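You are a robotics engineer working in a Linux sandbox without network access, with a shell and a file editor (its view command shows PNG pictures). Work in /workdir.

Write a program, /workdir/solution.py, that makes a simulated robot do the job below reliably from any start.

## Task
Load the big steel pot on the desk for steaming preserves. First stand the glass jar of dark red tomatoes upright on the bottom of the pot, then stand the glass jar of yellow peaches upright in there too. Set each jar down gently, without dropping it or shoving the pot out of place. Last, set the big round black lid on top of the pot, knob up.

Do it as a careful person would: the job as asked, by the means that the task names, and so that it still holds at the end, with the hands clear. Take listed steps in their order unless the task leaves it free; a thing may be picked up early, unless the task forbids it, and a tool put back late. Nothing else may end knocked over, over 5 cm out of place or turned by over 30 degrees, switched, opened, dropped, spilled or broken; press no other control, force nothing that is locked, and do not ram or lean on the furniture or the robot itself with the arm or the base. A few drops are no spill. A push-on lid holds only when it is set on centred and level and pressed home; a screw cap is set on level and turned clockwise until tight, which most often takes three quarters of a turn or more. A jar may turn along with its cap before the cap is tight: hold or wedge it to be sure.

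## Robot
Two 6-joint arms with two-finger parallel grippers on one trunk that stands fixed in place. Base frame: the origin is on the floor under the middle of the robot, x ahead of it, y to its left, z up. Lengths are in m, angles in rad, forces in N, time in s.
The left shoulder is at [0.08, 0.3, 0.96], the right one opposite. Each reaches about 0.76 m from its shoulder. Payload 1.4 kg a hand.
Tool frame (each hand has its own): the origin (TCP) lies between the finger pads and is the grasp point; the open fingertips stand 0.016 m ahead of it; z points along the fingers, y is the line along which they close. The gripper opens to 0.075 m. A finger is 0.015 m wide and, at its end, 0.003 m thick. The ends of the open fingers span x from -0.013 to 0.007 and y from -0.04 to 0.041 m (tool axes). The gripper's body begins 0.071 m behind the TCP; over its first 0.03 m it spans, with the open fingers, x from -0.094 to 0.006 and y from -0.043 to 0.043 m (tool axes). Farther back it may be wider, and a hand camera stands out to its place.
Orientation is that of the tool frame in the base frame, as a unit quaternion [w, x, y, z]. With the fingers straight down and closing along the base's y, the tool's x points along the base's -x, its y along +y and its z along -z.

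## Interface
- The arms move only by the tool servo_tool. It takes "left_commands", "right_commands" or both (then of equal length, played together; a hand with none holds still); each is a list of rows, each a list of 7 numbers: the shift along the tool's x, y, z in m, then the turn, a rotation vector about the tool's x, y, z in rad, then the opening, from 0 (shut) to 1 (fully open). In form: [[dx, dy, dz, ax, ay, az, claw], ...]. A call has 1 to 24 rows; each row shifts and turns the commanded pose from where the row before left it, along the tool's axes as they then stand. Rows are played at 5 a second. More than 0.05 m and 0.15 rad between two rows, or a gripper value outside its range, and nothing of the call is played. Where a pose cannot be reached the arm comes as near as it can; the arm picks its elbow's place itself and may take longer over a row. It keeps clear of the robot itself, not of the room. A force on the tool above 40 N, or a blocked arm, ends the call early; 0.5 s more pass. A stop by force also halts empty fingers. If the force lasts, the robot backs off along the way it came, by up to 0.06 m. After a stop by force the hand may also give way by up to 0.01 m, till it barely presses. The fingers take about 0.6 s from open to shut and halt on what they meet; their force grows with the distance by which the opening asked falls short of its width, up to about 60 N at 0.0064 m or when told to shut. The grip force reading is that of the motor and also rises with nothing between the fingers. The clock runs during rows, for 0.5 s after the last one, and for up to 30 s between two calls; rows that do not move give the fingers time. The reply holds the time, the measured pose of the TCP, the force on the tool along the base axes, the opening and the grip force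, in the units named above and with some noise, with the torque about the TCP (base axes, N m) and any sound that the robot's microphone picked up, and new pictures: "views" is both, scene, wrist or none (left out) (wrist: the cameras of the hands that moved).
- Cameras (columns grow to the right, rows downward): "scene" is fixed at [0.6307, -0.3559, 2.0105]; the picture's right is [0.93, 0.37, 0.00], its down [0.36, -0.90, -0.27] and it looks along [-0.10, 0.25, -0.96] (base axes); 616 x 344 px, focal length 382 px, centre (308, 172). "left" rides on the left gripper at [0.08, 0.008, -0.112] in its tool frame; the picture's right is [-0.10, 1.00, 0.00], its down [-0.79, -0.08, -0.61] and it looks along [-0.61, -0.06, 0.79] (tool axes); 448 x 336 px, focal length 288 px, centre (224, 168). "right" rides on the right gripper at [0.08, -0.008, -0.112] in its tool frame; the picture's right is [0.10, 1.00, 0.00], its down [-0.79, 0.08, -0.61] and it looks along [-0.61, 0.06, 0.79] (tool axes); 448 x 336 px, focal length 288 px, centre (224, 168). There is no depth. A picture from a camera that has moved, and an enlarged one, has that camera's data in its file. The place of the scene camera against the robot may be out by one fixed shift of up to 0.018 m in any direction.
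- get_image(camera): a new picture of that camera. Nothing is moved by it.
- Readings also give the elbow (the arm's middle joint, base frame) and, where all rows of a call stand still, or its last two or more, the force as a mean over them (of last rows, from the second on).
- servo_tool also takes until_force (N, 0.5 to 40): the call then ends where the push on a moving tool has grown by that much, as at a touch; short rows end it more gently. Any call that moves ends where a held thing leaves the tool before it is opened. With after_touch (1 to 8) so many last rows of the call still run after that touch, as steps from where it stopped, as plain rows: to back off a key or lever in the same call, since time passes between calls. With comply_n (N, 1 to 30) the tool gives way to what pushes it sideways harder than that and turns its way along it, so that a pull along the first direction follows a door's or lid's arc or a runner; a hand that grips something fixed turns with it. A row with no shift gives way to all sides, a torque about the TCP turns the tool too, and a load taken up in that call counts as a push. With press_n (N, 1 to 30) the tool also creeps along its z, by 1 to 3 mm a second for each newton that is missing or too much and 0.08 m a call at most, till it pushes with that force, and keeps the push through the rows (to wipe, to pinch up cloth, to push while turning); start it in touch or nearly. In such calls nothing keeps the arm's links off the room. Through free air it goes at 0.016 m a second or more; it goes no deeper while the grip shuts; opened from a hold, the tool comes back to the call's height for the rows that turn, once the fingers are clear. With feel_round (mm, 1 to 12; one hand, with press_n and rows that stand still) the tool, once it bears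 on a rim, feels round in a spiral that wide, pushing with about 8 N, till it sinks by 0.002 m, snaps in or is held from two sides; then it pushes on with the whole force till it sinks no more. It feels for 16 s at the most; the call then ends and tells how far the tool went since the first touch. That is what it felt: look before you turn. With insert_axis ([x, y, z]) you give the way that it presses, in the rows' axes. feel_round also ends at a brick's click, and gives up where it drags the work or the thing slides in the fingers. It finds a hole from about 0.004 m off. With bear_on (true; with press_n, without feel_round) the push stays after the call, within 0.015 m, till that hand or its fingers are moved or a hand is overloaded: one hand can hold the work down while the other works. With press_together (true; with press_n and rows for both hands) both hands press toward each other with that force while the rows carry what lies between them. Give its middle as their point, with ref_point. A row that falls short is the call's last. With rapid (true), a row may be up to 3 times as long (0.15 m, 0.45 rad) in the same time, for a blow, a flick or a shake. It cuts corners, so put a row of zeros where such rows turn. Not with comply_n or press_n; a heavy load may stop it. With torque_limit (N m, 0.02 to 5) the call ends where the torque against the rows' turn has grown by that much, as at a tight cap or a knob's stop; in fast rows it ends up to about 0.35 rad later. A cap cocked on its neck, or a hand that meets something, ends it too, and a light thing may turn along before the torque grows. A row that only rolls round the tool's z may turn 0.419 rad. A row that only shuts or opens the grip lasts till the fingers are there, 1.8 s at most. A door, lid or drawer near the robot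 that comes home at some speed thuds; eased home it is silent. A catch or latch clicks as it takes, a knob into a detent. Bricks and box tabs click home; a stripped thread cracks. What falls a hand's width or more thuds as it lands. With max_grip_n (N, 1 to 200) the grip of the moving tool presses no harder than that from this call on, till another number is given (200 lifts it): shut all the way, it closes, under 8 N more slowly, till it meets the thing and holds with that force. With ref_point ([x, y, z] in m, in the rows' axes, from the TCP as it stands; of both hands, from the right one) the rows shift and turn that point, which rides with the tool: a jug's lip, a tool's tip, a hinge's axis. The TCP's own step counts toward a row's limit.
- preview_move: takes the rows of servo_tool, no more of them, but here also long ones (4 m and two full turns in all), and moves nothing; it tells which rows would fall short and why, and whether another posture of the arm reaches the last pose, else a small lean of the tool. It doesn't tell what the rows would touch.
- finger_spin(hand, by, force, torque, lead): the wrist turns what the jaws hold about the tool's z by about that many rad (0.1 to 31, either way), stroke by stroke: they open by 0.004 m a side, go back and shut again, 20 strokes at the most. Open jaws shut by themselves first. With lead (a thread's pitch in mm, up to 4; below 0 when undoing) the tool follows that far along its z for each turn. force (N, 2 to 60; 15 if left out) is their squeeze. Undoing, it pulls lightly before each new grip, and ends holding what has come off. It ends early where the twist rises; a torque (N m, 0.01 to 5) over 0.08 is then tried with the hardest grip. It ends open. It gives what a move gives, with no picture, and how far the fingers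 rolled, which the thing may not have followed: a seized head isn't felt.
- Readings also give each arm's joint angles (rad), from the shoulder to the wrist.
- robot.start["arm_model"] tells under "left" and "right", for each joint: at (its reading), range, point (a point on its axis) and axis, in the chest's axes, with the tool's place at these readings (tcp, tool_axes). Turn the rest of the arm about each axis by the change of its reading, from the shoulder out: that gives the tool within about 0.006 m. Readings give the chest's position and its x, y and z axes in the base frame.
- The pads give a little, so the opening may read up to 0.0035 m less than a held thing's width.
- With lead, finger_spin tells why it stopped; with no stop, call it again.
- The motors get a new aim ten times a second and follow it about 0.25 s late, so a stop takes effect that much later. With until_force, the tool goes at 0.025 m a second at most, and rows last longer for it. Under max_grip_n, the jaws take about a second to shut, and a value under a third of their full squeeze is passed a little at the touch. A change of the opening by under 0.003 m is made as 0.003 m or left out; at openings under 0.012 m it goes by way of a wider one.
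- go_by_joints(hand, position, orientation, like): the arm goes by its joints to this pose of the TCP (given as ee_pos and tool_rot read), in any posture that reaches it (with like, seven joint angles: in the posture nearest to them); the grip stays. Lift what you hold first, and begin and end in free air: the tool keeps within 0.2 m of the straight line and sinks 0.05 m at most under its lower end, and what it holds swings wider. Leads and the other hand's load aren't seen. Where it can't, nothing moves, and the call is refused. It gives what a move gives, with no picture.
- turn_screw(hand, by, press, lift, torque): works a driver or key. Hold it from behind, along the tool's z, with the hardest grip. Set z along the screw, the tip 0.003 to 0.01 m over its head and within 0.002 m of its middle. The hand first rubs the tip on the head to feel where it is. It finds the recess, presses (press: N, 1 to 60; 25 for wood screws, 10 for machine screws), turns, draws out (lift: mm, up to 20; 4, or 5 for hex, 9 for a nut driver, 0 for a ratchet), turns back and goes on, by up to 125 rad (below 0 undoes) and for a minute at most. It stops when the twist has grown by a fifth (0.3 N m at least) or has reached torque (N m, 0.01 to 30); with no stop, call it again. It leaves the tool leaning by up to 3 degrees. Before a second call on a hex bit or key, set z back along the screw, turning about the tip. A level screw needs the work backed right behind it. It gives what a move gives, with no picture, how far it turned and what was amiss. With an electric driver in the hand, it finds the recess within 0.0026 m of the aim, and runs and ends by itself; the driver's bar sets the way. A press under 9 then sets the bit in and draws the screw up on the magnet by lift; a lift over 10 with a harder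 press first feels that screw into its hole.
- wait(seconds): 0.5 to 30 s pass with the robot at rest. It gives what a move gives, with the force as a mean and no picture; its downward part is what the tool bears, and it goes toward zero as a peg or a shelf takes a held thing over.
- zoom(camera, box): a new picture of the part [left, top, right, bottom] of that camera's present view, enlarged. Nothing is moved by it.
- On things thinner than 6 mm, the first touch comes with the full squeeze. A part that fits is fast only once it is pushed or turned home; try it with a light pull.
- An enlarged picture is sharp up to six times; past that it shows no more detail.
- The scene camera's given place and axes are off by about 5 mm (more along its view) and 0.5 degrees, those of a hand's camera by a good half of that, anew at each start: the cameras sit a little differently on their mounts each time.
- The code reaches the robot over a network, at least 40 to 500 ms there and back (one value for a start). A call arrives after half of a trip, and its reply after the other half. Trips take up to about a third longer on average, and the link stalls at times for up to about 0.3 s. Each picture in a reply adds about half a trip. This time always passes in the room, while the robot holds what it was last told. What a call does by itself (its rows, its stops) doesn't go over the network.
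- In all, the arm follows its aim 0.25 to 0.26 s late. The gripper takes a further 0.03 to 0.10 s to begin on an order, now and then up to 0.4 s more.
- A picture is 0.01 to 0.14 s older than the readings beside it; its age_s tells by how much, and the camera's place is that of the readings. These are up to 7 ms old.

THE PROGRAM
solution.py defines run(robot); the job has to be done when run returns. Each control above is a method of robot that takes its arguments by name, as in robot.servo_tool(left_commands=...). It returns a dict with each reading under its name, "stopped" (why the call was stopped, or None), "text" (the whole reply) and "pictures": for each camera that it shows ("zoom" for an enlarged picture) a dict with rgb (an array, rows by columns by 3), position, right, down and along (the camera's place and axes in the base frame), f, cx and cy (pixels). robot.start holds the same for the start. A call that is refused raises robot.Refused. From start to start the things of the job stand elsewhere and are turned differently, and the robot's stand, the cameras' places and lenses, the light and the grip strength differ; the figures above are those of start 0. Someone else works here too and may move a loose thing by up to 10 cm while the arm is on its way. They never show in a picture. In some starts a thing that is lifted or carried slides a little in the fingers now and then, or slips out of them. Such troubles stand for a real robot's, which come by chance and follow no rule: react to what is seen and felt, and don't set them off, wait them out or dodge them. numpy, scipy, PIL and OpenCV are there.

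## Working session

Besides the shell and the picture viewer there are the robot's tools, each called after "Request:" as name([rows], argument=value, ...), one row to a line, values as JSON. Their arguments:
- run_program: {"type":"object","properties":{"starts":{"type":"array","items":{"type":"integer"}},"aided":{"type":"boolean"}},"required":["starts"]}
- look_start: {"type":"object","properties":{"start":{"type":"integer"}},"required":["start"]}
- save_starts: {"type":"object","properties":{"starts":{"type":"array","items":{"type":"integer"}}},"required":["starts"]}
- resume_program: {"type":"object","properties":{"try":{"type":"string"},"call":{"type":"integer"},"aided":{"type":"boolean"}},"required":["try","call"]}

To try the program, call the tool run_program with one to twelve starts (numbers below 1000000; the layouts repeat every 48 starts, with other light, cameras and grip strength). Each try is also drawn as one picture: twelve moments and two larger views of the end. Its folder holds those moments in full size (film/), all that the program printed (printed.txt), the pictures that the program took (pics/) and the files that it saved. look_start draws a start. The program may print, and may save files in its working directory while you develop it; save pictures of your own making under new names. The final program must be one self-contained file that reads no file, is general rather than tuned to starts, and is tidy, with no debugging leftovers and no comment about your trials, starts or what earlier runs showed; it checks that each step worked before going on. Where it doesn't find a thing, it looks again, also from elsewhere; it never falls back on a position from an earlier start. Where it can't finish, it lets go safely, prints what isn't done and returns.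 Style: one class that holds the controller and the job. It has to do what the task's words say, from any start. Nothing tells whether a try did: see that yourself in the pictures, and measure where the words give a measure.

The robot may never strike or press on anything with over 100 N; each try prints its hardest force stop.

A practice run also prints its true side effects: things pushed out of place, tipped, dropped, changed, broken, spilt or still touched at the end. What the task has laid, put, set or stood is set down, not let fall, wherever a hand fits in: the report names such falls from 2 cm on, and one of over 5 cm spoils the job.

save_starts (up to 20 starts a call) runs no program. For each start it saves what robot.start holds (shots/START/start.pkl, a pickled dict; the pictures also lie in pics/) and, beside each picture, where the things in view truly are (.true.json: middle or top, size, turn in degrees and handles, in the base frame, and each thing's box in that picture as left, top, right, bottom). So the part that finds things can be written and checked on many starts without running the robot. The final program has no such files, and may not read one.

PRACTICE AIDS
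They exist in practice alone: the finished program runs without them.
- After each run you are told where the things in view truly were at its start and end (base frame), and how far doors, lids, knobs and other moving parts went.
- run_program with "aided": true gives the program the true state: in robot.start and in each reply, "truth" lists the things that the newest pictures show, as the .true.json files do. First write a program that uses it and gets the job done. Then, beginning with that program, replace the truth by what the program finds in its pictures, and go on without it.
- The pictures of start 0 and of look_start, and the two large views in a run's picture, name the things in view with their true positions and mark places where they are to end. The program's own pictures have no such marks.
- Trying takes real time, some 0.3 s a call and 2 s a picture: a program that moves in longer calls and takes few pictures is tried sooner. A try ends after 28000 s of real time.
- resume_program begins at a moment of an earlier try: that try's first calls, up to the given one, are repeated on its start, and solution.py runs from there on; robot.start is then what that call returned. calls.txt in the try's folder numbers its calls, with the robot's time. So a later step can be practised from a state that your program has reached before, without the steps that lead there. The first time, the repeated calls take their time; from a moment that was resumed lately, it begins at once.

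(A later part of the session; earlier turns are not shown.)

```bash
cd /workdir && wc -l main.py dev.py && cat main.py
```

```text
  842 main.py
   57 dev.py
  899 total
"""Stand a jar of tomatoes and a jar of peaches in a stock pot, then put the lid on.

The scene camera gives the layout, the hand cameras guide each grasp, and things
are set down by feel. A pose is [x, y, z, heading, tilt]: the grasp point, the
compass direction of the fingers and their angle from straight down.
"""
from types import SimpleNamespace

import cv2
import numpy as np
from scipy.spatial.transform import Rotation

UP = np.array([0.0, 0.0, 1.0])

# The arms: joints are swivel, shoulder, elbow, wrist pitch, wrist yaw and roll.
BASE = {"left": np.array([0.06, 0.3, 0.96]), "right": np.array([0.06, -0.3, 0.96])}
SHOULDER, UPPER_ARM, FOREARM, WRIST, HAND, GRASP_OFFSET = 0.02, 0.26404, 0.25225, 0.074, 0.1663, 0.044
ELBOW_OFFSET = 0.2402
STRETCH = 0.512
WRIST_LIMITS = np.array([1.38, 1.5, 2.0])
STIFFNESS = np.array([80.0, 80.0, 80.0, 10.0, 10.0, 10.0])
FRICTION = np.array([0.003, 0.011, 0.012, 0.010, 0.004, 0.004])
PARK_BEARING = {"left": 0.5, "right": -1.0}
SWEEP_BEARINGS = {"left": (0.2, -0.3, -0.7), "right": (-0.7, -0.2, 0.3)}

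# The hand in its tool frame: spheres (x, y, z, radius) round it, and the edge of an open finger.
HAND_SPHERES = np.array(
    [(0.087, 0.0, -0.121, 0.026)]
    + [(x, 0.0, -0.123, 0.015) for x in (0.02, 0.05)]
    + [(-0.044, 0.0, z, 0.031) for z in (-0.1, -0.135, -0.17)]
    + [(x, y, -0.064, 0.011) for x in (0.0, -0.05, -0.095) for y in (-0.057, 0.057)]
    + [(0.0, y, z, 0.008) for z in (-0.03, 0.008) for y in (-0.04, 0.04)])
FINGER_EDGE = np.array([(0.0048, 0.0445, -0.0066), (0.0048, 0.0395, 0.0144), (0.0048, 0.0375, 0.0144),
                        (-0.0052, 0.0375, 0.0144), (-0.0207, 0.0375, -0.0016)])

# Weights on the logarithms of red, green and blue. Their edges do not depend on the colour cast.
LIGHT = np.array([1.0, 1.0, 1.0]) / 3
WARM = np.array([1.0, 0.0, -1.0])
GOLD = np.array([-0.5, 1.0, -0.5])

# The things. Each is known by its grasp point (the pot: the middle of its rim), which is
# `height` over its foot. `parts` are its convex pieces, each a number of outline points and
# circles (height, radius). `colour` makes it brighter than its surroundings by `contrast` or more.
DESK = 0.755
POT = SimpleNamespace(
    height=0.22, radius=0.146, floor=0.004, handle_reach=0.18,
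    parts=[(96, [(0.0, 0.146)])], colour=-WARM - 0.2 * LIGHT, contrast=0.09)
JAR = SimpleNamespace(
    height=0.125, radius=0.041, top=0.005, width=0.069, weight=7.5, tilt=0.96,
    parts=[(64, [(0.005, 0.034), (0.004, 0.035), (-0.0115, 0.035)])], colour=GOLD, contrast=0.04)
LID = SimpleNamespace(
    height=0.059, radius=0.151, top=-0.024, width=0.038, weight=4.2, tilt=1.02,
    parts=[(40, [(0.006, 0.0165), (0.004, 0.0193), (-0.005, 0.0195), (-0.0105, 0.0085)]),
           (24, [(-0.0105, 0.0083), (-0.024, 0.0094)]),
           (120, [(-0.024 - 0.032 * (r / 0.151) ** 2, r) for r in np.linspace(0.01, 0.151, 12)] + [(-0.059, 0.151)])],
    colour=-LIGHT - 0.5 * WARM, contrast=0.12)
FINGERS = SimpleNamespace(colour=-LIGHT, contrast=0.2)
RIM = DESK + POT.height
TRAVEL = RIM + 0.12
LOOK_TILT = 0.79
LID_TOLERANCE = 0.008


# ---------------------------------------------------------------- geometry

def level(bearing):
    """Horizontal unit vectors in these compass directions."""
    return np.stack([np.cos(bearing), np.sin(bearing), np.zeros_like(bearing)], -1)


def bearing_of(vector):
    return np.arctan2(vector[..., 1], vector[..., 0])


def apart(a, b):
    """Horizontal distance."""
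    return np.hypot(a[..., 0] - b[..., 0], a[..., 1] - b[..., 1])


def grid(centre, reach, step, axes=np.eye(3)):
    counts = np.round(np.divide(reach, step))
    steps = np.stack(np.meshgrid(*[np.arange(-n, n + 1) for n in counts], indexing="ij"), -1)
    return centre + (steps.reshape(-1, 3) * step) @ axes


def pose_at(point, heading, tilt):
    return np.stack(np.broadcast_arrays(point[..., 0], point[..., 1], point[..., 2], heading, tilt), -1)


def offset(pose, back=0.0, up=0.0, height=None, tilt=None):
    """The pose drawn back against its heading and raised, or put at another height or tilt."""
    moved = pose.copy()
    moved[..., :3] += up * UP - back * level(pose[..., 3])
    moved[..., 2] = moved[..., 2] if height is None else height
    moved[..., 4] = moved[..., 4] if tilt is None else tilt
    return moved


def between(hand, start, end, shares):
    """Poses on the way from start to end, which curves round the arm's swivel axis."""
    ends = [np.concatenate([np.stack([apart(pose, BASE[hand]), bearing_of(pose[..., :3] - BASE[hand])], -1),
                            pose[..., 2:]], -1)[..., None, :] for pose in (start, end)]
    polar = ends[0] + (ends[1] - ends[0]) * np.asarray(shares)[:, None]
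    flat = BASE[hand] + polar[..., :1] * level(polar[..., 1])
    return np.concatenate([flat[..., :2], polar[..., 2:]], -1)


def tool_axes(pose):
    ahead, tilt = level(pose[..., 3]), pose[..., 4:]
    z = ahead * np.sin(tilt) - UP * np.cos(tilt)
    x = -ahead * np.cos(tilt) - UP * np.sin(tilt)
    return np.stack([x, np.cross(z, x), z], -1)


def inverse(hand, point, axes, stretch=STRETCH):
    """Joint angles for a tool frame, drawn in towards the robot if it is out of reach."""
    x, y, z = axes[..., 0], axes[..., 1], axes[..., 2]
    wrist = point - HAND * z - GRASP_OFFSET * x - BASE[hand]
    swivel = bearing_of(wrist)
    ahead = level(swivel)
    pitch = np.arctan2((z * ahead).sum(-1), z[..., 2]) % (2 * np.pi)
    rise = wrist[..., 2] - WRIST * np.cos(pitch)
    run = (wrist * ahead).sum(-1) - SHOULDER - WRIST * np.sin(pitch)
    run = np.minimum(run, np.sqrt(np.maximum(stretch ** 2 - rise ** 2, 0)))
    cosine = (run ** 2 + rise ** 2 - UPPER_ARM ** 2 - FOREARM ** 2) / (2 * UPPER_ARM * FOREARM)
    bend = np.arccos(np.clip(cosine, -1, 1))
    shoulder = np.arctan2(run, rise) - np.arctan2(FOREARM * np.sin(bend), UPPER_ARM + FOREARM * np.cos(bend))
    yaw = np.arcsin(np.clip((z * np.cross(UP, ahead)).sum(-1), -1, 1))
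    under = ahead * np.cos(pitch)[..., None] - UP * np.sin(pitch)[..., None]
    roll = np.arctan2(-(y * under).sum(-1), (x * under).sum(-1))
    elbow = bend + ELBOW_OFFSET
    return np.stack([swivel, shoulder, elbow, pitch - shoulder - elbow, yaw, roll], -1)


def forward(hand, joints):
    """The tool frame, spheres round the forearm and wrist, and each joint's lever for a hanging load."""
    ahead = level(joints[..., 0])
    side = np.cross(UP, ahead)
    angles = np.cumsum(joints[..., 1:4], -1)[..., None] - [[0], [ELBOW_OFFSET], [0]]
    upper, fore, link = np.moveaxis(ahead[..., None, :] * np.sin(angles) + UP * np.cos(angles), -2, 0)
    under = np.cross(side, link)
    shoulder = BASE[hand] + SHOULDER * ahead
    elbow = shoulder + UPPER_ARM * upper
    wrist = elbow + FOREARM * fore
    knuckle = wrist + WRIST * link
    z = link * np.cos(joints[..., 4:5]) + side * np.sin(joints[..., 4:5])
    x = under * np.cos(joints[..., 5:]) + np.cross(z, under) * np.sin(joints[..., 5:])
    point = knuckle + HAND * z + GRASP_OFFSET * x
    hinges = [(UP, shoulder), (side, shoulder), (side, elbow), (side, wrist), (-under, knuckle), (z, knuckle)]
    return SimpleNamespace(
        point=point, axes=np.stack([x, np.cross(z, x), z], -1),
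        spheres=np.stack([knuckle - 0.055 * under, knuckle - 0.037 * link]
                         + [wrist - back * fore for back in (0, 0.05, 0.1, 0.15)], -2),
        levers=np.stack([np.cross(axis, point - pivot)[..., 2] for axis, pivot in hinges], -1))


def posture(hand, pose):
    return inverse(hand, pose[..., :3], tool_axes(pose))


def reached(hand, pose):
    """The pose that the arm takes for this one: the same unless it is out of reach."""
    return pose_at(forward(hand, posture(hand, pose)).point, pose[..., 3], pose[..., 4])


def clearance(hand, waypoints, solids, load=None):
    """Least distance of arm and load from the solids, for each of a batch of routes.

    A solid is an upright tube: (middle, inner radius, outer radius, bottom, top).
    """
    poses = np.concatenate([between(hand, a, b, np.linspace(0, 1, 7)) for a, b in zip(waypoints, waypoints[1:])], -2)
    joints = posture(hand, poses)
    arm = forward(hand, joints)
    in_hand = arm.point[..., None, :] + HAND_SPHERES[:, :3] @ np.swapaxes(arm.axes, -1, -2)
    bodies = [(in_hand, 0.0, 0.0, 0.0, HAND_SPHERES[:, 3]), (arm.spheres, 0.0, 0.0, 0.0, 0.042)]
    if load:
        bodies.append((arm.point[..., None, :], load.radius, load.height, load.top, 0.0))
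    least = 0.03 + 0.3 * (WRIST_LIMITS - np.abs(joints[..., 3:])).min((-1, -2))
    for middle, inner, outer, bottom, top in solids:
        for centres, radius, below, above, rounding in bodies:
            out = apart(centres, middle[..., None, None, :])
            across = np.maximum(out - outer, inner - out) - radius
            upright = np.maximum(centres[..., 2] - below - top, bottom - centres[..., 2] - above)
            gap = np.hypot(np.maximum(across, 0), np.maximum(upright, 0)) + np.minimum(np.maximum(across, upright), 0)
            least = np.minimum(least, (gap - rounding).min((-1, -2)))
    return least


# ---------------------------------------------------------------- vision

def project(cam, points):
    rays = points - cam["position"]
    scale = cam["f"] / np.maximum(rays @ cam["along"], 1e-3)
    return np.stack([cam["cx"] - 0.5 + scale * (rays @ cam["right"]),
                     cam["cy"] - 0.5 + scale * (rays @ cam["down"])], -1)


def channel(cam, colour):
    return np.log(cv2.GaussianBlur(cam["rgb"].astype(np.float32), (0, 0), 0.7) + 12) @ np.float32(colour)


def sample(image, pixels):
    """The image's values at these pixels; NaN outside it."""
    rows = pixels.reshape(len(pixels), -1, 2).astype(np.float32)
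    values = cv2.remap(image, rows, None, cv2.INTER_LINEAR, borderValue=(np.nan,) * 4)
    return values.reshape(pixels.shape[:-1] + image.shape[2:])


def spread_along(cam, centre, line, count):
    """Points and tangents along a line round the centre, shared fairly between its width and height."""
    pixels = project(cam, centre + line)
    arc = np.r_[0, np.cumsum(np.linalg.norm(np.diff(pixels, axis=0) / (np.ptp(pixels, axis=0) + 1), axis=1))]
    marks = (np.arange(count) + 0.5) * arc[-1] / count
    points, ahead, behind = (np.stack([np.interp(marks + step, arc, column) for column in line.T], 1)
                             for step in (0, 0.01, -0.01))
    return np.stack([points, ahead - behind])


def outline(cam, parts, centre, lean=np.eye(3)):
    """Points and tangents of a round thing's silhouette, relative to its centre."""
    ring = level(np.linspace(0, 2 * np.pi, 72, endpoint=False))
    hulls, pieces = [], []
    for count, circles in parts:
        cloud = np.concatenate([radius * ring + height * UP for height, radius in circles]) @ lean.T
        pixels = project(cam, centre + cloud).astype(np.float32)
        order = cv2.convexHull(pixels, returnPoints=False).ravel()
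        piece = spread_along(cam, centre, cloud[np.r_[order, order[0]]], count)
        shown = [all(cv2.pointPolygonTest(hull, pixel, True) < -1 for hull in hulls)
                 for pixel in project(cam, centre + piece[0]).tolist()]
        pieces.append(piece[:, shown])
        hulls.append(pixels[order])
    return np.concatenate(pieces, 1)


def pixels_and_normals(cam, points, tangents):
    pixels = project(cam, points)
    along = project(cam, points + tangents) - pixels
    return pixels, along[..., ::-1] * [1, -1] / (np.linalg.norm(along, axis=-1, keepdims=True) + 1e-9)


def edge_scores(cam, image, contrast, shape, centres, blur):
    """How well the outline, put at each centre, follows edges that are bright on the inside."""
    smooth = cv2.GaussianBlur(image, (0, 0), blur)
    slope = np.stack([cv2.Sobel(smooth, -1, 1, 0), cv2.Sobel(smooth, -1, 0, 1)], -1) * (-2.5 * blur / 8)
    field = slope / (np.linalg.norm(slope, axis=-1, keepdims=True) + 1.5 * contrast)
    scores = []
    for batch in np.array_split(centres, len(centres) // 3000 + 1):
        pixels, normals = pixels_and_normals(cam, batch[:, None] + shape[0], shape[1])
        scores.append(np.nan_to_num(sample(field, pixels) * normals).sum(-1).mean(-1))
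    return np.concatenate(scores)


def fit(cam, image, contrast, model, guess, across, along, lean=1e-4):
    """Find an outline within `across` and `along` the line of sight from the guess.

    Returns its centre and the share of the outline that lies on edges.
    """
    distance = np.linalg.norm(guess - cam["position"])
    ray = (guess - cam["position"]) / distance
    side = np.cross(cam["down"], ray) / np.linalg.norm(np.cross(cam["down"], ray))
    axes, reach = np.array([side, np.cross(ray, side), ray]), np.array([across, across, along])
    centres = grid(guess, reach, np.array([2.5, 2.5, 7.5]) * distance / cam["f"], axes)
    start = np.r_[centres[edge_scores(cam, image, contrast, model(guess), centres, 2.0).argmax()], 0, 0, 0]
    prior = np.diag(1 / np.r_[1, 1, 1, lean, lean, 1e-4] ** 2)
    prior[:3, :3] = axes.T @ np.diag(16 / reach ** 2) @ axes
    state = start
    for width in (6, 4, 3, 2, 2):
        points, tangents = model(state[:3], Rotation.from_rotvec(state[3:]).as_matrix())
        pixels, normals = pixels_and_normals(cam, state[:3] + points, tangents)
        steps = np.arange(-width - 1.5, width + 1.6, 0.25)
        profiles = sample(image, pixels[:, None] + steps[:, None] * normals[:, None])
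        seen = np.isfinite(profiles).all(1)
        drops = np.nan_to_num(profiles[:, :-12] - profiles[:, 12:])
        sharpness = np.nan_to_num(profiles[:, 3:-9] - profiles[:, 9:-3]) + 0.3 * drops
        best = np.argmax(sharpness * (1 - 0.3 * (steps[6:-6] / width) ** 2), 1)
        gaps, strength = steps[6 + best], np.maximum(drops[np.arange(len(best)), best], 0) * seen
        trust = strength ** 2 / (strength ** 2 + contrast ** 2)
        motions = list(np.eye(3)) + [np.cross(axis, points) for axis in np.eye(3)]
        jacobian = np.stack([((project(cam, state[:3] + points + 1e-4 * motion) - pixels) * normals).sum(1) / 1e-4
                             for motion in motions], 1)
        change = np.zeros(6)
        for _ in range(6):
            misses = gaps - jacobian @ change
            weighted = jacobian.T * trust / (1 + (misses / (0.35 * width)) ** 2) ** 2
            change = np.linalg.solve(weighted @ jacobian + prior, weighted @ gaps + prior @ (start - state))
        state = state + change
    return state[:3], (trust * (np.abs(misses) < 1.2)).sum() / max(seen.sum(), 0.4 * len(seen))


# ---------------------------------------------------------------- the robot at work

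class PotLoader:
    """Moves the arms, finds the things and does the job. A step that fails raises RuntimeError.

    Places of things are kept as the scene camera gives them; `shift` turns them into
    the places at which each arm reads them.
    """

    def __init__(self, robot):
        self.robot = robot
        self.reading = robot.start
< truncated lines 306-556 >
...ft(hand, thing, grasp, self.target, top)
        self.held = SimpleNamespace(hand=hand, thing=thing, weight=0.0, grasp=grasp, route=route)
        self.jars = [jar for jar in self.jars if jar is not self.target]
        self.move(hand, offset(grasp, up=0.004), weight=thing.weight)
        self.move(hand, *route[:2], pace=0.012)
        self.weigh(hand)
        self.way_out[hand] = []
        self.move(hand, route[2], pace=0.022)

    def weigh(self, hand):
        """Read the load from how far the wrist has given way."""
        joints = self.joints(hand)
        weight = (joints - self.command[hand])[3] * STIFFNESS[3] / -forward(hand, joints).levers[3]
        self.weighed = weight

    def set_down(self, hand, spot):
        """Lower the held thing until it touches, hand its weight over and open the fingers."""
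        self.move(hand, offset(spot, up=0.035), pace=0.018)
        lag = self.lag(hand)
        for height in np.arange(0.028, -0.035, -0.007):
            self.move(hand, offset(spot, up=height), pace=0.005)
            if self.lag(hand) - lag > 0.007:
                break
        else:
            raise RuntimeError("nothing is felt under the held thing")
        self.move(hand, offset(self.pose(hand), up=-0.004), weight=0.0)
        self.move(hand, self.pose(hand))
        self.held = None
        self.grip(hand, 1.0)

    def put_back(self):
        """Return the held thing to where it was taken."""
        hand, grasp, route = self.held.hand, self.held.grasp, self.held.route
        if self.way_out[hand] == []:
            self.move(hand, offset(self.aim[hand], height=route[2][2]), route[2], route[1], pace=0.02)
        self.set_down(hand, grasp)
        self.leave(hand, self.aim[hand])

    def leave(self, hand, grasp):
        self.way_out[hand] = self.way_in(grasp)[::-1]

    def park(self, hand, bearing=None, tilt=0.6):
        """Open the empty hand, draw it clear of everything and hold it beside the robot."""
        bearing = PARK_BEARING[hand] if bearing is None else bearing
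        rest = offset(pose_at(BASE[hand] + 0.32 * level(bearing), bearing, tilt), height=TRAVEL)
        if self.opening[hand] < 1:
            self.grip(hand, 1.0)
        way_out, self.way_out[hand] = self.way_out[hand], []
        for pose in way_out:
            if pose[2] > self.aim[hand][2]:
                self.move(hand, pose, pace=0.02)
        if self.aim[hand][4] < 0.2:
            self.move(hand, offset(self.aim[hand], up=0.1))
            self.move(hand, offset(self.aim[hand], back=-0.0, height=TRAVEL - 0.03, tilt=0.4))
        self.move(hand, offset(self.aim[hand], height=max(TRAVEL, self.aim[hand][2])), rest)

    # ------------------------------------------------------------ looking

    def picture(self, camera):
        return dict(self.robot.get_image(camera=camera)["pictures"][camera], fixed=camera == "scene")

    def hand_view(self, hand):
        """A picture from the open hand, with the camera's place corrected by where the fingertips show."""
        cam = self.picture(hand)
        point, axes = self.tool(hand)

        def fingers(centre, lean=None):
            return np.concatenate([spread_along(cam, centre, edge @ axes.T, 24)
                                   for edge in (FINGER_EDGE[::-1], FINGER_EDGE * [1, -1, 1])], 1)

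        seen, support = fit(cam, channel(cam, FINGERS.colour), FINGERS.contrast, fingers, point, 0.006, 0.003)
        if support > 0.93 * self.mount[hand][0]:
            self.mount[hand] = (max(support, self.mount[hand][0]), (seen - point) @ axes)
        return dict(cam, position=cam["position"] - axes @ self.mount[hand][1])

    def look_for(self, name, see):
        """Look with the scene camera, again with the arms elsewhere, and then round with the hands."""
        if see(self.picture("scene")):
            return
        for hand, bearings in SWEEP_BEARINGS.items():
            try:
                for bearing in bearings:
                    self.park(hand, bearing, tilt=0.4)
                    if see(self.picture("scene")):
                        return
                for bearing in bearings[::-1]:
                    self.park(hand, bearing, tilt=0.4)
                    cam = self.hand_view(hand)
                    if see(dict(cam, position=cam["position"] - self.shift[hand])):
                        return
            finally:
                self.park(hand)
        raise RuntimeError(f"{name} is nowhere to be seen")

    def image_of(self, cam, thing):
        """The picture in the colour in which this thing stands out."""
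        image = channel(cam, thing.colour)
        if thing is JAR and cam["fixed"]:
            light = channel(cam, LIGHT)
            return image + 0.4 * np.maximum(light - np.float32(np.percentile(light, 70)), 0)
        if thing is JAR:
            return np.minimum(image, np.float32(np.percentile(image, 35) + 0.2))
        return image

    def sight(self, cam, thing, guess, across, along, image=None):
        """The thing's place near the guess, and the share of its outline that shows there."""
        parts = thing.parts[-1:] if cam["fixed"] else thing.parts
        image = self.image_of(cam, thing) if image is None else image
        point, support = fit(cam, image, thing.contrast, lambda *state: outline(cam, parts, *state),
                             guess, across, along, 1e-4 if cam["fixed"] else 0.03)
        if cam["fixed"]:
            ray = point - cam["position"]
            point = point + ray * (guess[2] - point[2]) / ray[2]
        return point, support

    def scan(self, cam, thing, height, allowed, image=None):
        """Places at this height in the arms' reach where the thing's outline shows, best first, with scores."""
        step = 0.003 if thing is JAR else 0.005
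        places = grid(np.array([0.57, -0.15, height]), [0.32, 0.66, 0 if cam["fixed"] else 0.02], [step, step, 0.01])
        pixels = project(cam, places)
        places = places[allowed(places) & (pixels > 0).all(1) & (pixels < cam["rgb"].shape[1::-1]).all(1)]
        if not len(places):
            return []
        middle = places.mean(0)
        blur = max(0.8, 0.6 * step * cam["f"] / np.linalg.norm(middle - cam["position"]))
        image = self.image_of(cam, thing) if image is None else image
        shape = outline(cam, [(40, thing.parts[-1][1])], middle)
        scores = edge_scores(cam, image, thing.contrast, shape, places, blur)
        found = []
        for _ in range(3):
            place = places[scores.argmax()]
            found.append((np.r_[place[:2], height], scores.max()))
            scores[apart(places, place) < 0.06] = -1
        return found

    def closer_look(self, thing, place):
        """The thing's place from an enlarged scene picture, or None if it does not show there."""
        cam = self.robot.start["pictures"]["scene"]
        pixels = project(cam, place + 1.25 * thing.radius * level(np.linspace(0, 2 * np.pi, 24)))
        size = cam["rgb"].shape[1::-1]
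        box = np.r_[np.clip(pixels.min(0) - 8, 0, size), np.clip(pixels.max(0) + 8, 0, size)]
        cam = dict(self.robot.zoom(camera="scene", box=[int(edge) for edge in box])["pictures"]["zoom"], fixed=True)
        point, support = self.sight(cam, thing, place, 0.025, 0.03)
        return point if support > 0.3 else None

    def see_pot(self, cam, lid=None):
        """Update the pot's place if its rim shows, leaving out what a lid over it covers."""
        image = self.image_of(cam, POT)
        if lid is not None:
            edge = lid - LID.height * UP + (LID.radius + 0.012) * level(np.linspace(0, 2 * np.pi, 48))
            cv2.fillConvexPoly(image, project(cam, edge).round().astype(np.int32), np.nan)
        near = lambda places: apart(places, self.pot) < 0.14 if self.pot is not None else places[:, 1] < 0.3
        place, score = (self.scan(cam, POT, RIM, near, image) or [(None, 0)])[0]
        if score < 0.38:
            return False
        if self.pot is None or apart(place, self.pot) > 0.008:
            exact = self.closer_look(POT, place) if cam["fixed"] and lid is None else None
            self.pot = place if exact is None else exact
        return True

    def pot_moved(self, lid=None):
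        before = self.pot
        self.see_pot(self.picture("scene"), lid)
        return apart(self.pot, before) > 0.008

    def jars_in(self, cam):
        free = lambda places: (apart(places, self.pot) > 0.18) & (apart(places, BASE["right"]) < 0.76)
        return [place for place, score in self.scan(cam, JAR, DESK + JAR.height, free) if score > 0.36]

    def see_jars(self, cam, besides):
        """Update the places of the jars on the desk. True if one shows besides the given ones."""
        self.jars = self.jars_in(cam)
        return any(all(apart(jar, other) > 0.04 for other in besides) for jar in self.jars)

    def see_lid(self, cam):
        """Update the lid's place if it shows, on the desk or on the pot."""
        light = channel(cam, LIGHT)
        for rest, allowed in ((DESK, lambda places: apart(places, self.pot) > 0.2),
                              (RIM, lambda places: apart(places, self.pot) < 0.2)):
            for place, score in self.scan(cam, LID, rest + LID.height, allowed)[:1]:
                face = sample(light, project(cam, grid(place - 0.04 * UP, [0.09, 0.09, 0], 0.01)))
                darkness = np.percentile(light, 70) - np.nanpercentile(face, [50, 85]).mean()
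                if score > 0.45 and darkness > 0.62:
                    exact = self.closer_look(LID, place) if cam["fixed"] else None
                    self.lid = place if exact is None else exact
                    return True
        return False

    def layout_changed(self, target):
        """Whether the pot or a jar shows at a new place."""
        cam, pot = self.picture("scene"), self.pot
        self.see_pot(cam, self.lid if self.lid_on_pot() else None)
        strays = [jar for jar in self.jars_in(cam) if all(apart(jar, known) > 0.015 for known in self.jars)]
        return apart(self.pot, pot) > 0.015 or bool(self.jars and strays)

    def contents(self, cam, point):
        """What the jar at this point holds, told by the hue under its cap."""
        toward = level(bearing_of(cam["position"] - point))
        axes = np.array([toward, np.cross(UP, toward), UP])
        pixels = project(cam, grid(point + [0.033, 0, -0.075] @ axes, [0, 0.024, 0.04], 0.003, axes))
        gold, warm = (sample(image, pixels) - np.percentile(image, 35)
                      for image in (channel(cam, GOLD), channel(cam, WARM)))
        self.hue = np.nansum(gold * warm) / np.nansum(warm * warm)
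        return "tomatoes" if self.hue < 0.02 else "peaches"

    # ------------------------------------------------------------ moving

    def tool(self, hand):
        w, x, y, z = self.reading[f"{hand}_tool_rot"]
        return np.array(self.reading[f"{hand}_ee_pos"]), Rotation.from_quat([x, y, z, w]).as_matrix()

    def pose(self, hand):
        point, axes = self.tool(hand)
        heading = bearing_of(np.cross(axes[:, 1], UP))
        return pose_at(point, heading, np.arctan2(axes[:, 2] @ level(heading), -axes[2, 2]))

    def joints(self, hand):
        return inverse(hand, *self.tool(hand), stretch=1.0)

    def lag(self, hand):
        """How far the hand stands above its aim."""
        return self.pose(hand)[2] - self.aim[hand][2]

    def load(self, hand):
        return self.held.weight if self.held and self.held.hand == hand else 0.0

    def move(self, hand, *poses, pace=0.035, weight=None):
        """Go through the poses at up to `pace` metres a row, changing the borne weight to `weight`."""
        for pose in poses:
            start, borne = self.aim[hand], self.load(hand)
            change = 0.0 if weight is None else weight - borne
            way = between(hand, start, pose, np.linspace(0, 1, 9))
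            length = np.linalg.norm(np.diff(way[:, :3], axis=0), axis=1).sum()
            rows = 1.5 * max(length / pace, np.abs(pose[3:] - start[3:]).max() / 0.11, abs(change))
            if len(poses) > 1 and rows < 0.05:
                continue
            legs = int(rows // 22) + 1
            for leg, end in enumerate(between(hand, start, pose, np.arange(1, legs + 1) / legs), 1):
                self.glide(hand, end, int(rows / legs) + 2, borne + change * leg / legs)

    def glide(self, hand, pose, count, weight):
        """One smooth leg. The commands lead the wanted joints by what load and friction will hold back."""
        shares = np.linspace(0, 1, count + 1)
        shares = shares ** 2 * (3 - 2 * shares)
        path = posture(hand, between(hand, self.aim[hand], pose, shares))
        now = self.joints(hand)
        path += np.outer(1 - shares, now - path[0])
        weights = self.load(hand) + (weight - self.load(hand)) * shares
        lifts = weights[:, None] * forward(hand, path).levers / STIFFNESS
        drag = self.command[hand] - now - lifts[0]
        if not self.held:
            drag = np.clip(drag, -1.5 * FRICTION, 1.5 * FRICTION)
            self.command[hand] = now + drag
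        commands = []
        for step, joints, lift in zip(np.diff(path, axis=0), path[1:], lifts[1:]):
            drag = np.clip(drag + np.clip(4 * step, -0.012, 0.012), -FRICTION, FRICTION)
            commands.append(joints + lift + drag)
        if self.held and self.held.hand == hand:
            self.held.weight = weight
        self.aim[hand] = pose
        self.play(hand, commands)
        if np.linalg.norm(self.pose(hand)[:3] - reached(hand, pose)[:3]) > 0.03:
            self.aim[hand] = self.pose(hand)
            raise RuntimeError("the arm is held up")

    def grip(self, hand, opening):
        self.opening[hand] = opening
        self.play(hand, [self.command[hand]])

    def play(self, hand, commands):
        """Send joint commands as rows of tool steps, and check that they ran with the load still held."""
        frames = forward(hand, np.array([self.command[hand], *commands]))
        axes = frames.axes[:-1]
        shifts = np.einsum("kij,ki->kj", axes, np.diff(frames.point, axis=0))
        turns = Rotation.from_matrix(np.swapaxes(axes, 1, 2) @ frames.axes[1:]).as_rotvec()
        rows = np.c_[shifts, turns, np.full(len(axes), self.opening[hand])]
        self.reading = self.robot.servo_tool(**{f"{hand}_commands": rows.tolist()})
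        self.command[hand] = commands[-1]
        trouble = self.reading["stopped"]
        if self.held and self.held.hand == hand:
            if self.reading[f"{hand}_gripper_width"] < self.held.thing.width - 0.012:
                self.held, trouble = None, "the load slipped out of the fingers"
        if trouble:
            joints = self.joints(hand)
            self.command[hand] = joints + self.load(hand) * forward(hand, joints).levers / STIFFNESS
            self.aim[hand] = self.pose(hand)
            raise RuntimeError(trouble)


def run(robot):
    PotLoader(robot).run()
```

```bash
cd /workdir && cat dev.py tp.py feas.py && ls
```

```text
# ======================= dev hooks =======================
import sys, pickle, functools, traceback, time
np.set_printoptions(suppress=True, linewidth=200, precision=1)
LOGF = open('log.txt', 'w', buffering=1)
def L(*a): print(*a, file=LOGF)
REC = []; MOVES = []
def mm(v): return np.round(np.asarray(v, float) * 1e3, 1)
class Spy:
    def __init__(s, r): s.r = r; s.start = r.start; s.Refused = r.Refused; s.truth = r.start.get('truth'); s.n = 0; s.last = r.start; s.known = {}; s.note(r.start)
    def note(s, o):
        if o.get('truth'):
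            s.truth = o['truth']
            cur = [(t['name'], tuple(t['centre']), t.get('tilt')) for t in o['truth'] if t['name'] in ('preserving jar', 'stock pot lid', 'steel stock pot')]
            new = [c for c in cur if c not in s.known]
            for c in new: s.known[c] = 1
            if new: L('      TRUE', s.n, '; '.join(f'{n.split()[-1]} {c} {t}' for n, c, t in new))
    def __getattr__(s, k):
        def f(**a):
            s.n += 1; o = getattr(s.r, k)(**a); s.note(o)
            if k == 'servo_tool':
                s.last = o
                if o['stopped'] or 'sound' in o['text'].lower() or 'heard' in o['text'].lower(): L('      TEXT', s.n, o['text'][:600].replace('\n', ' | '))
            return o
        return f
def hook(name, show):
    old = getattr(PotLoader, name)
    def new(self, *a, **k):
        try: r = old(self, *a, **k)
        except Exception as e:
            L(f'  !! {name}', repr(e)[:200]); raise
        L(f'[{self.robot.n} t{self.reading["time"]:.0f}] {name}', *show(self, r, *a, **k)); return r
    setattr(PotLoader, name, new)
def nm(t): return 'JAR' if t is JAR else 'LID' if t is LID else 'POT'
def show_glide(s, r, hand, pose, count, weight):
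    j = s.joints(hand); lift = weight * forward(hand, j).levers / STIFFNESS; want = posture(hand, pose)
    MOVES.append((hand, j, s.command[hand].copy(), want, weight, s.robot.n))
    return hand[0], np.round(pose[:3] * 1e3).astype(int), np.degrees(pose[3:]).round().astype(int), f'n{count} W{weight:.1f} miss', mm(s.pose(hand)[:3] - reached(hand, pose)[:3]), 'dq', mm(j - s.command[hand] + lift).round().astype(int), 'ff', mm(want - s.command[hand] + lift).round().astype(int), 'w', s.reading[hand + '_gripper_width']
hook('glide', show_glide)
hook('grip', lambda s, r, h, o: (h, o, s.reading[h + '_gripper_width'], s.reading[h + '_grip_force']))
hook('sight', lambda s, r, cam, t, g, *a, **k: (nm(t), 'fixed' if cam['fixed'] else 'hand', mm(r[0]), 'd', mm(r[0] - g), 'sup %.2f' % r[1]))
hook('scan', lambda s, r, cam, t, *a, **k: (nm(t), [(mm(p).round().astype(int).tolist(), round(float(c), 2)) for p, c in r]))
hook('hand_view', lambda s, r, h: (h, '%.2f' % s.mount[h][0], mm(s.mount[h][1])))
hook('contents', lambda s, r, *a: (r, '%.3f' % getattr(s, 'hue', 9)))
hook('plan_grasp', lambda s, r, h, t, p: (h, nm(t), 'turn %.0f' % np.degrees(r[0][3] - bearing_of(r[0][:3] - BASE[h])), 'room', mm(r[1])))
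hook('plan_spot', lambda s, r, h: (mm(r[:3] - s.pot - s.shift[h]), 'shift', mm(s.shift[h])))
hook('plan_lid', lambda s, r: (r,))
if hasattr(PotLoader, 'weigh'): hook('weigh', lambda s, r, h: ('%.2f' % getattr(s, 'weighed', s.held.weight),))
_print = print
def print(*a, **k):
    _print(*a, **k)
    if 'file' not in k: _print('PRINT', *a, file=LOGF)
def run(robot):
    try: PotLoader(Spy(robot)).run()
    except Exception: L(traceback.format_exc()); raise
    finally: pickle.dump(MOVES, open('moves.pkl', 'wb'))
import main as M, numpy as np, pickle, time
from feas import lay
np.set_printoptions(suppress=True,precision=3,linewidth=200)
class R: start=pickle.load(open('shots/0/start.pkl','rb'))
for s in range(48):
    c,js,l=lay(s); p=M.PotLoader(R); t0=time.time()
    p.pot=np.r_[c[:2],M.RIM]; p.jars=sorted([np.r_[j[:2],0.88] for j in js],key=lambda j:M.apart(j,M.BASE['right'])); out=[]
    for k in range(2):
        j=p.jars[0]; g,room=p.plan_grasp('right',M.JAR,j); r=p.plan_lift('right',M.JAR,g,j,1.14); r2=M.clearance('right',[x[None] for x in r],p.solids('right',j),M.JAR)[0]
        p.jars=p.jars[1:]; p.aim['right']=r[2]; sp=p.plan_spot('right'); r3=M.clearance('right',[M.offset(sp,height=1.14)[None],M.offset(sp,height=1.0)[None],sp[None]],p.solids('right'),M.JAR)[0]
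        p.loaded.append(sp[:3]-p.pot); b=M.bearing_of(p.pot-M.BASE['right'])
        out.append('g %3.0f %2.0f lift %2.0f %2.0f spot %3.0f %3.0f %3.0f room %2.0f'%(np.degrees(g[3]-M.bearing_of(j-M.BASE['right'])),room*1e3,M.apart(r[1],g)*1e3,r2*1e3,(sp[:3]-p.pot)@M.level(b)*1e3,(sp[:3]-p.pot)@M.level(b+np.pi/2)*1e3,np.degrees(sp[3]-b),r3*1e3))
    p.lid=np.r_[l[:2],0.814]; h,st=p.plan_lid(); mid=p.pot+0.059*M.UP
    print(s,' | '.join(out),'|',h,st,'short %.0f'%(1e3*M.apart(p.lid_pose(h,mid),mid)),'%.1fs'%(time.time()-t0))
from lib import *
import json
from scipy.optimize import differential_evolution
def gripRs(az,t):
    az,t=np.broadcast_arrays(az,t)
    a=np.stack([np.cos(az),np.sin(az),0*az],-1); u=np.array([0,0,1.])
    z=a*np.sin(t)[...,None]-u*np.cos(t)[...,None]; x=-a*np.cos(t)[...,None]-u*np.sin(t)[...,None]
    return np.stack([x,np.cross(z,x),z],-1)
S=[(0.087,-0.009,-0.121,0.019)]+[(x,-0.009,-0.123,0.008) for x in(0.0,0.02,0.04,0.06)]+[(-0.044,0,z,0.031) for z in(-0.1,-0.125,-0.15,-0.175)]+[(x,y,-0.064,0.011) for x in(0,-0.05,-0.095) for y in(-0.057,0.057)]+[(x,y,-0.082,0.011) for x in(0,-0.09) for y in(-0.034,0.034)]
S=np.array(S)
def hand_spheres(h,p,R):
    q,d=ik(h,p,R)
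    P=p[...,None,:]+np.einsum('...ij,kj->...ki',R,S[:,:3])
    az=q[...,0]; pitch=q[...,1]+q[...,2]+q[...,3]
    a=np.stack([np.cos(az),np.sin(az),0*az],-1);u=np.array([0,0,1.])
    l=a*np.sin(pitch)[...,None]+u*np.cos(pitch)[...,None]; n=a*np.cos(pitch)[...,None]-u*np.sin(pitch)[...,None]
    w6=p-L4*R[...,2]-OFF*R[...,0]; w5=w6-L3*l
    el=BASE[h]+0.02*a+L1*(a*np.sin(q[...,1])[...,None]+u*np.cos(q[...,1])[...,None])
    E=np.stack([w6-0.06*n,w6-0.037*l,w5,w5*0.8+el*0.2,w5*0.6+el*0.4,w5*0.4+el*0.6],-2)
    return np.concatenate([P,E],-2),np.r_[S[:,3],0.035,0.042,0.042,0.04,0.04,0.04],q,d
def potclear(P,r,c):
    rho=np.hypot(P[...,0]-c[0],P[...,1]-c[1])
    return (np.hypot(rho-0.144,np.maximum(P[...,2]-0.975,0))-0.002-r).min(-1)
def lay(s):
    t=json.load(open(f'shots/{s}/pics/000_scene.true.json'))['things']
    g=lambda n:[np.array(x['centre']) for x in t if x['name']==n]
    return g('steel stock pot')[0],g('preserving jar'),g('stock pot lid')[0]
def margin(c,dx,dy,az,t,reach=0.508):
    a0=np.arctan2(c[1]+0.3,c[0]-0.06)
    p=np.stack([c[0]+dx*np.cos(a0)-dy*np.sin(a0),c[1]+dx*np.sin(a0)+dy*np.cos(a0),0*dx+0.881],-1)
    R=gripRs(a0+az,t)
    P,r,q,d=hand_spheres('right',p,R)
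    cl=np.minimum(potclear(P,r,c),0.142-0.041-np.hypot(dx,dy))
    lim=np.minimum(np.minimum(1.48-abs(q[...,3]),1.48-abs(q[...,4])),2.0-abs(q[...,5]))
    return np.minimum(np.minimum(cl,(reach-d)*5+0.02),lim+0.02),d
if __name__=='__main__':
  for rc in(0.44,0.48,0.52,0.56,0.58,0.6,0.62,0.63,0.64,0.66):
    c=np.array([0.06+rc,-0.3])
    for sg in(1,-1):
        f=lambda x:-margin(c,x[0],x[0]*0+0.052,x[1],x[2])[0]
        o=differential_evolution(f,[(-0.1,0.1),(-2.5,2.5),(0,1.3) if sg>0 else(-1.3,0)],vectorized=True,updating='deferred',popsize=100,seed=0,polish=False,maxiter=200)
        print(rc,sg,'cl %.3f dx %.3f az %.0f tilt %.0f'%(-o.fun,o.x[0],*np.degrees(o.x[1:])),'d %.3f'%margin(c,o.x[:1],np.array([0.052]),o.x[1:2],o.x[2:])[1][0])
  print(np.sort([np.hypot(*(lay(s)[0][:2]-[0.06,-0.3])) for s in range(48)]).round(3))
  print(np.sort([np.hypot(*(j[:2]-[0.06,-0.3])) for s in range(48) for j in lay(s)[1]]).round(3))
  for s in range(48):
    c,j,l=lay(s); n=np.linalg.norm
    print(s,'L-lid %.3f L-pot %.3f R-lid %.3f R-pot %.3f lid-pot %.3f jar-pot %.3f %.3f jj %.3f'%(n(l[:2]-[.06,.3]),n(c[:2]-[.06,.3]),n(l[:2]-[.06,-.3]),n(c[:2]-[.06,-.3]),n(l[:2]-c[:2]),n(j[0][:2]-c[:2]),n(j[1][:2]-c[:2]),n(j[0]-j[1])))
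data.py
dev.py
e1.py
e2.py
e3.py
feas.py
lib.py
main.py
mont.py
pics
runs
shots
solution.py
start0
t1.py
t2.py
t3.py
t4.py
t5.py
t6.py
tp.py
vis.py
```

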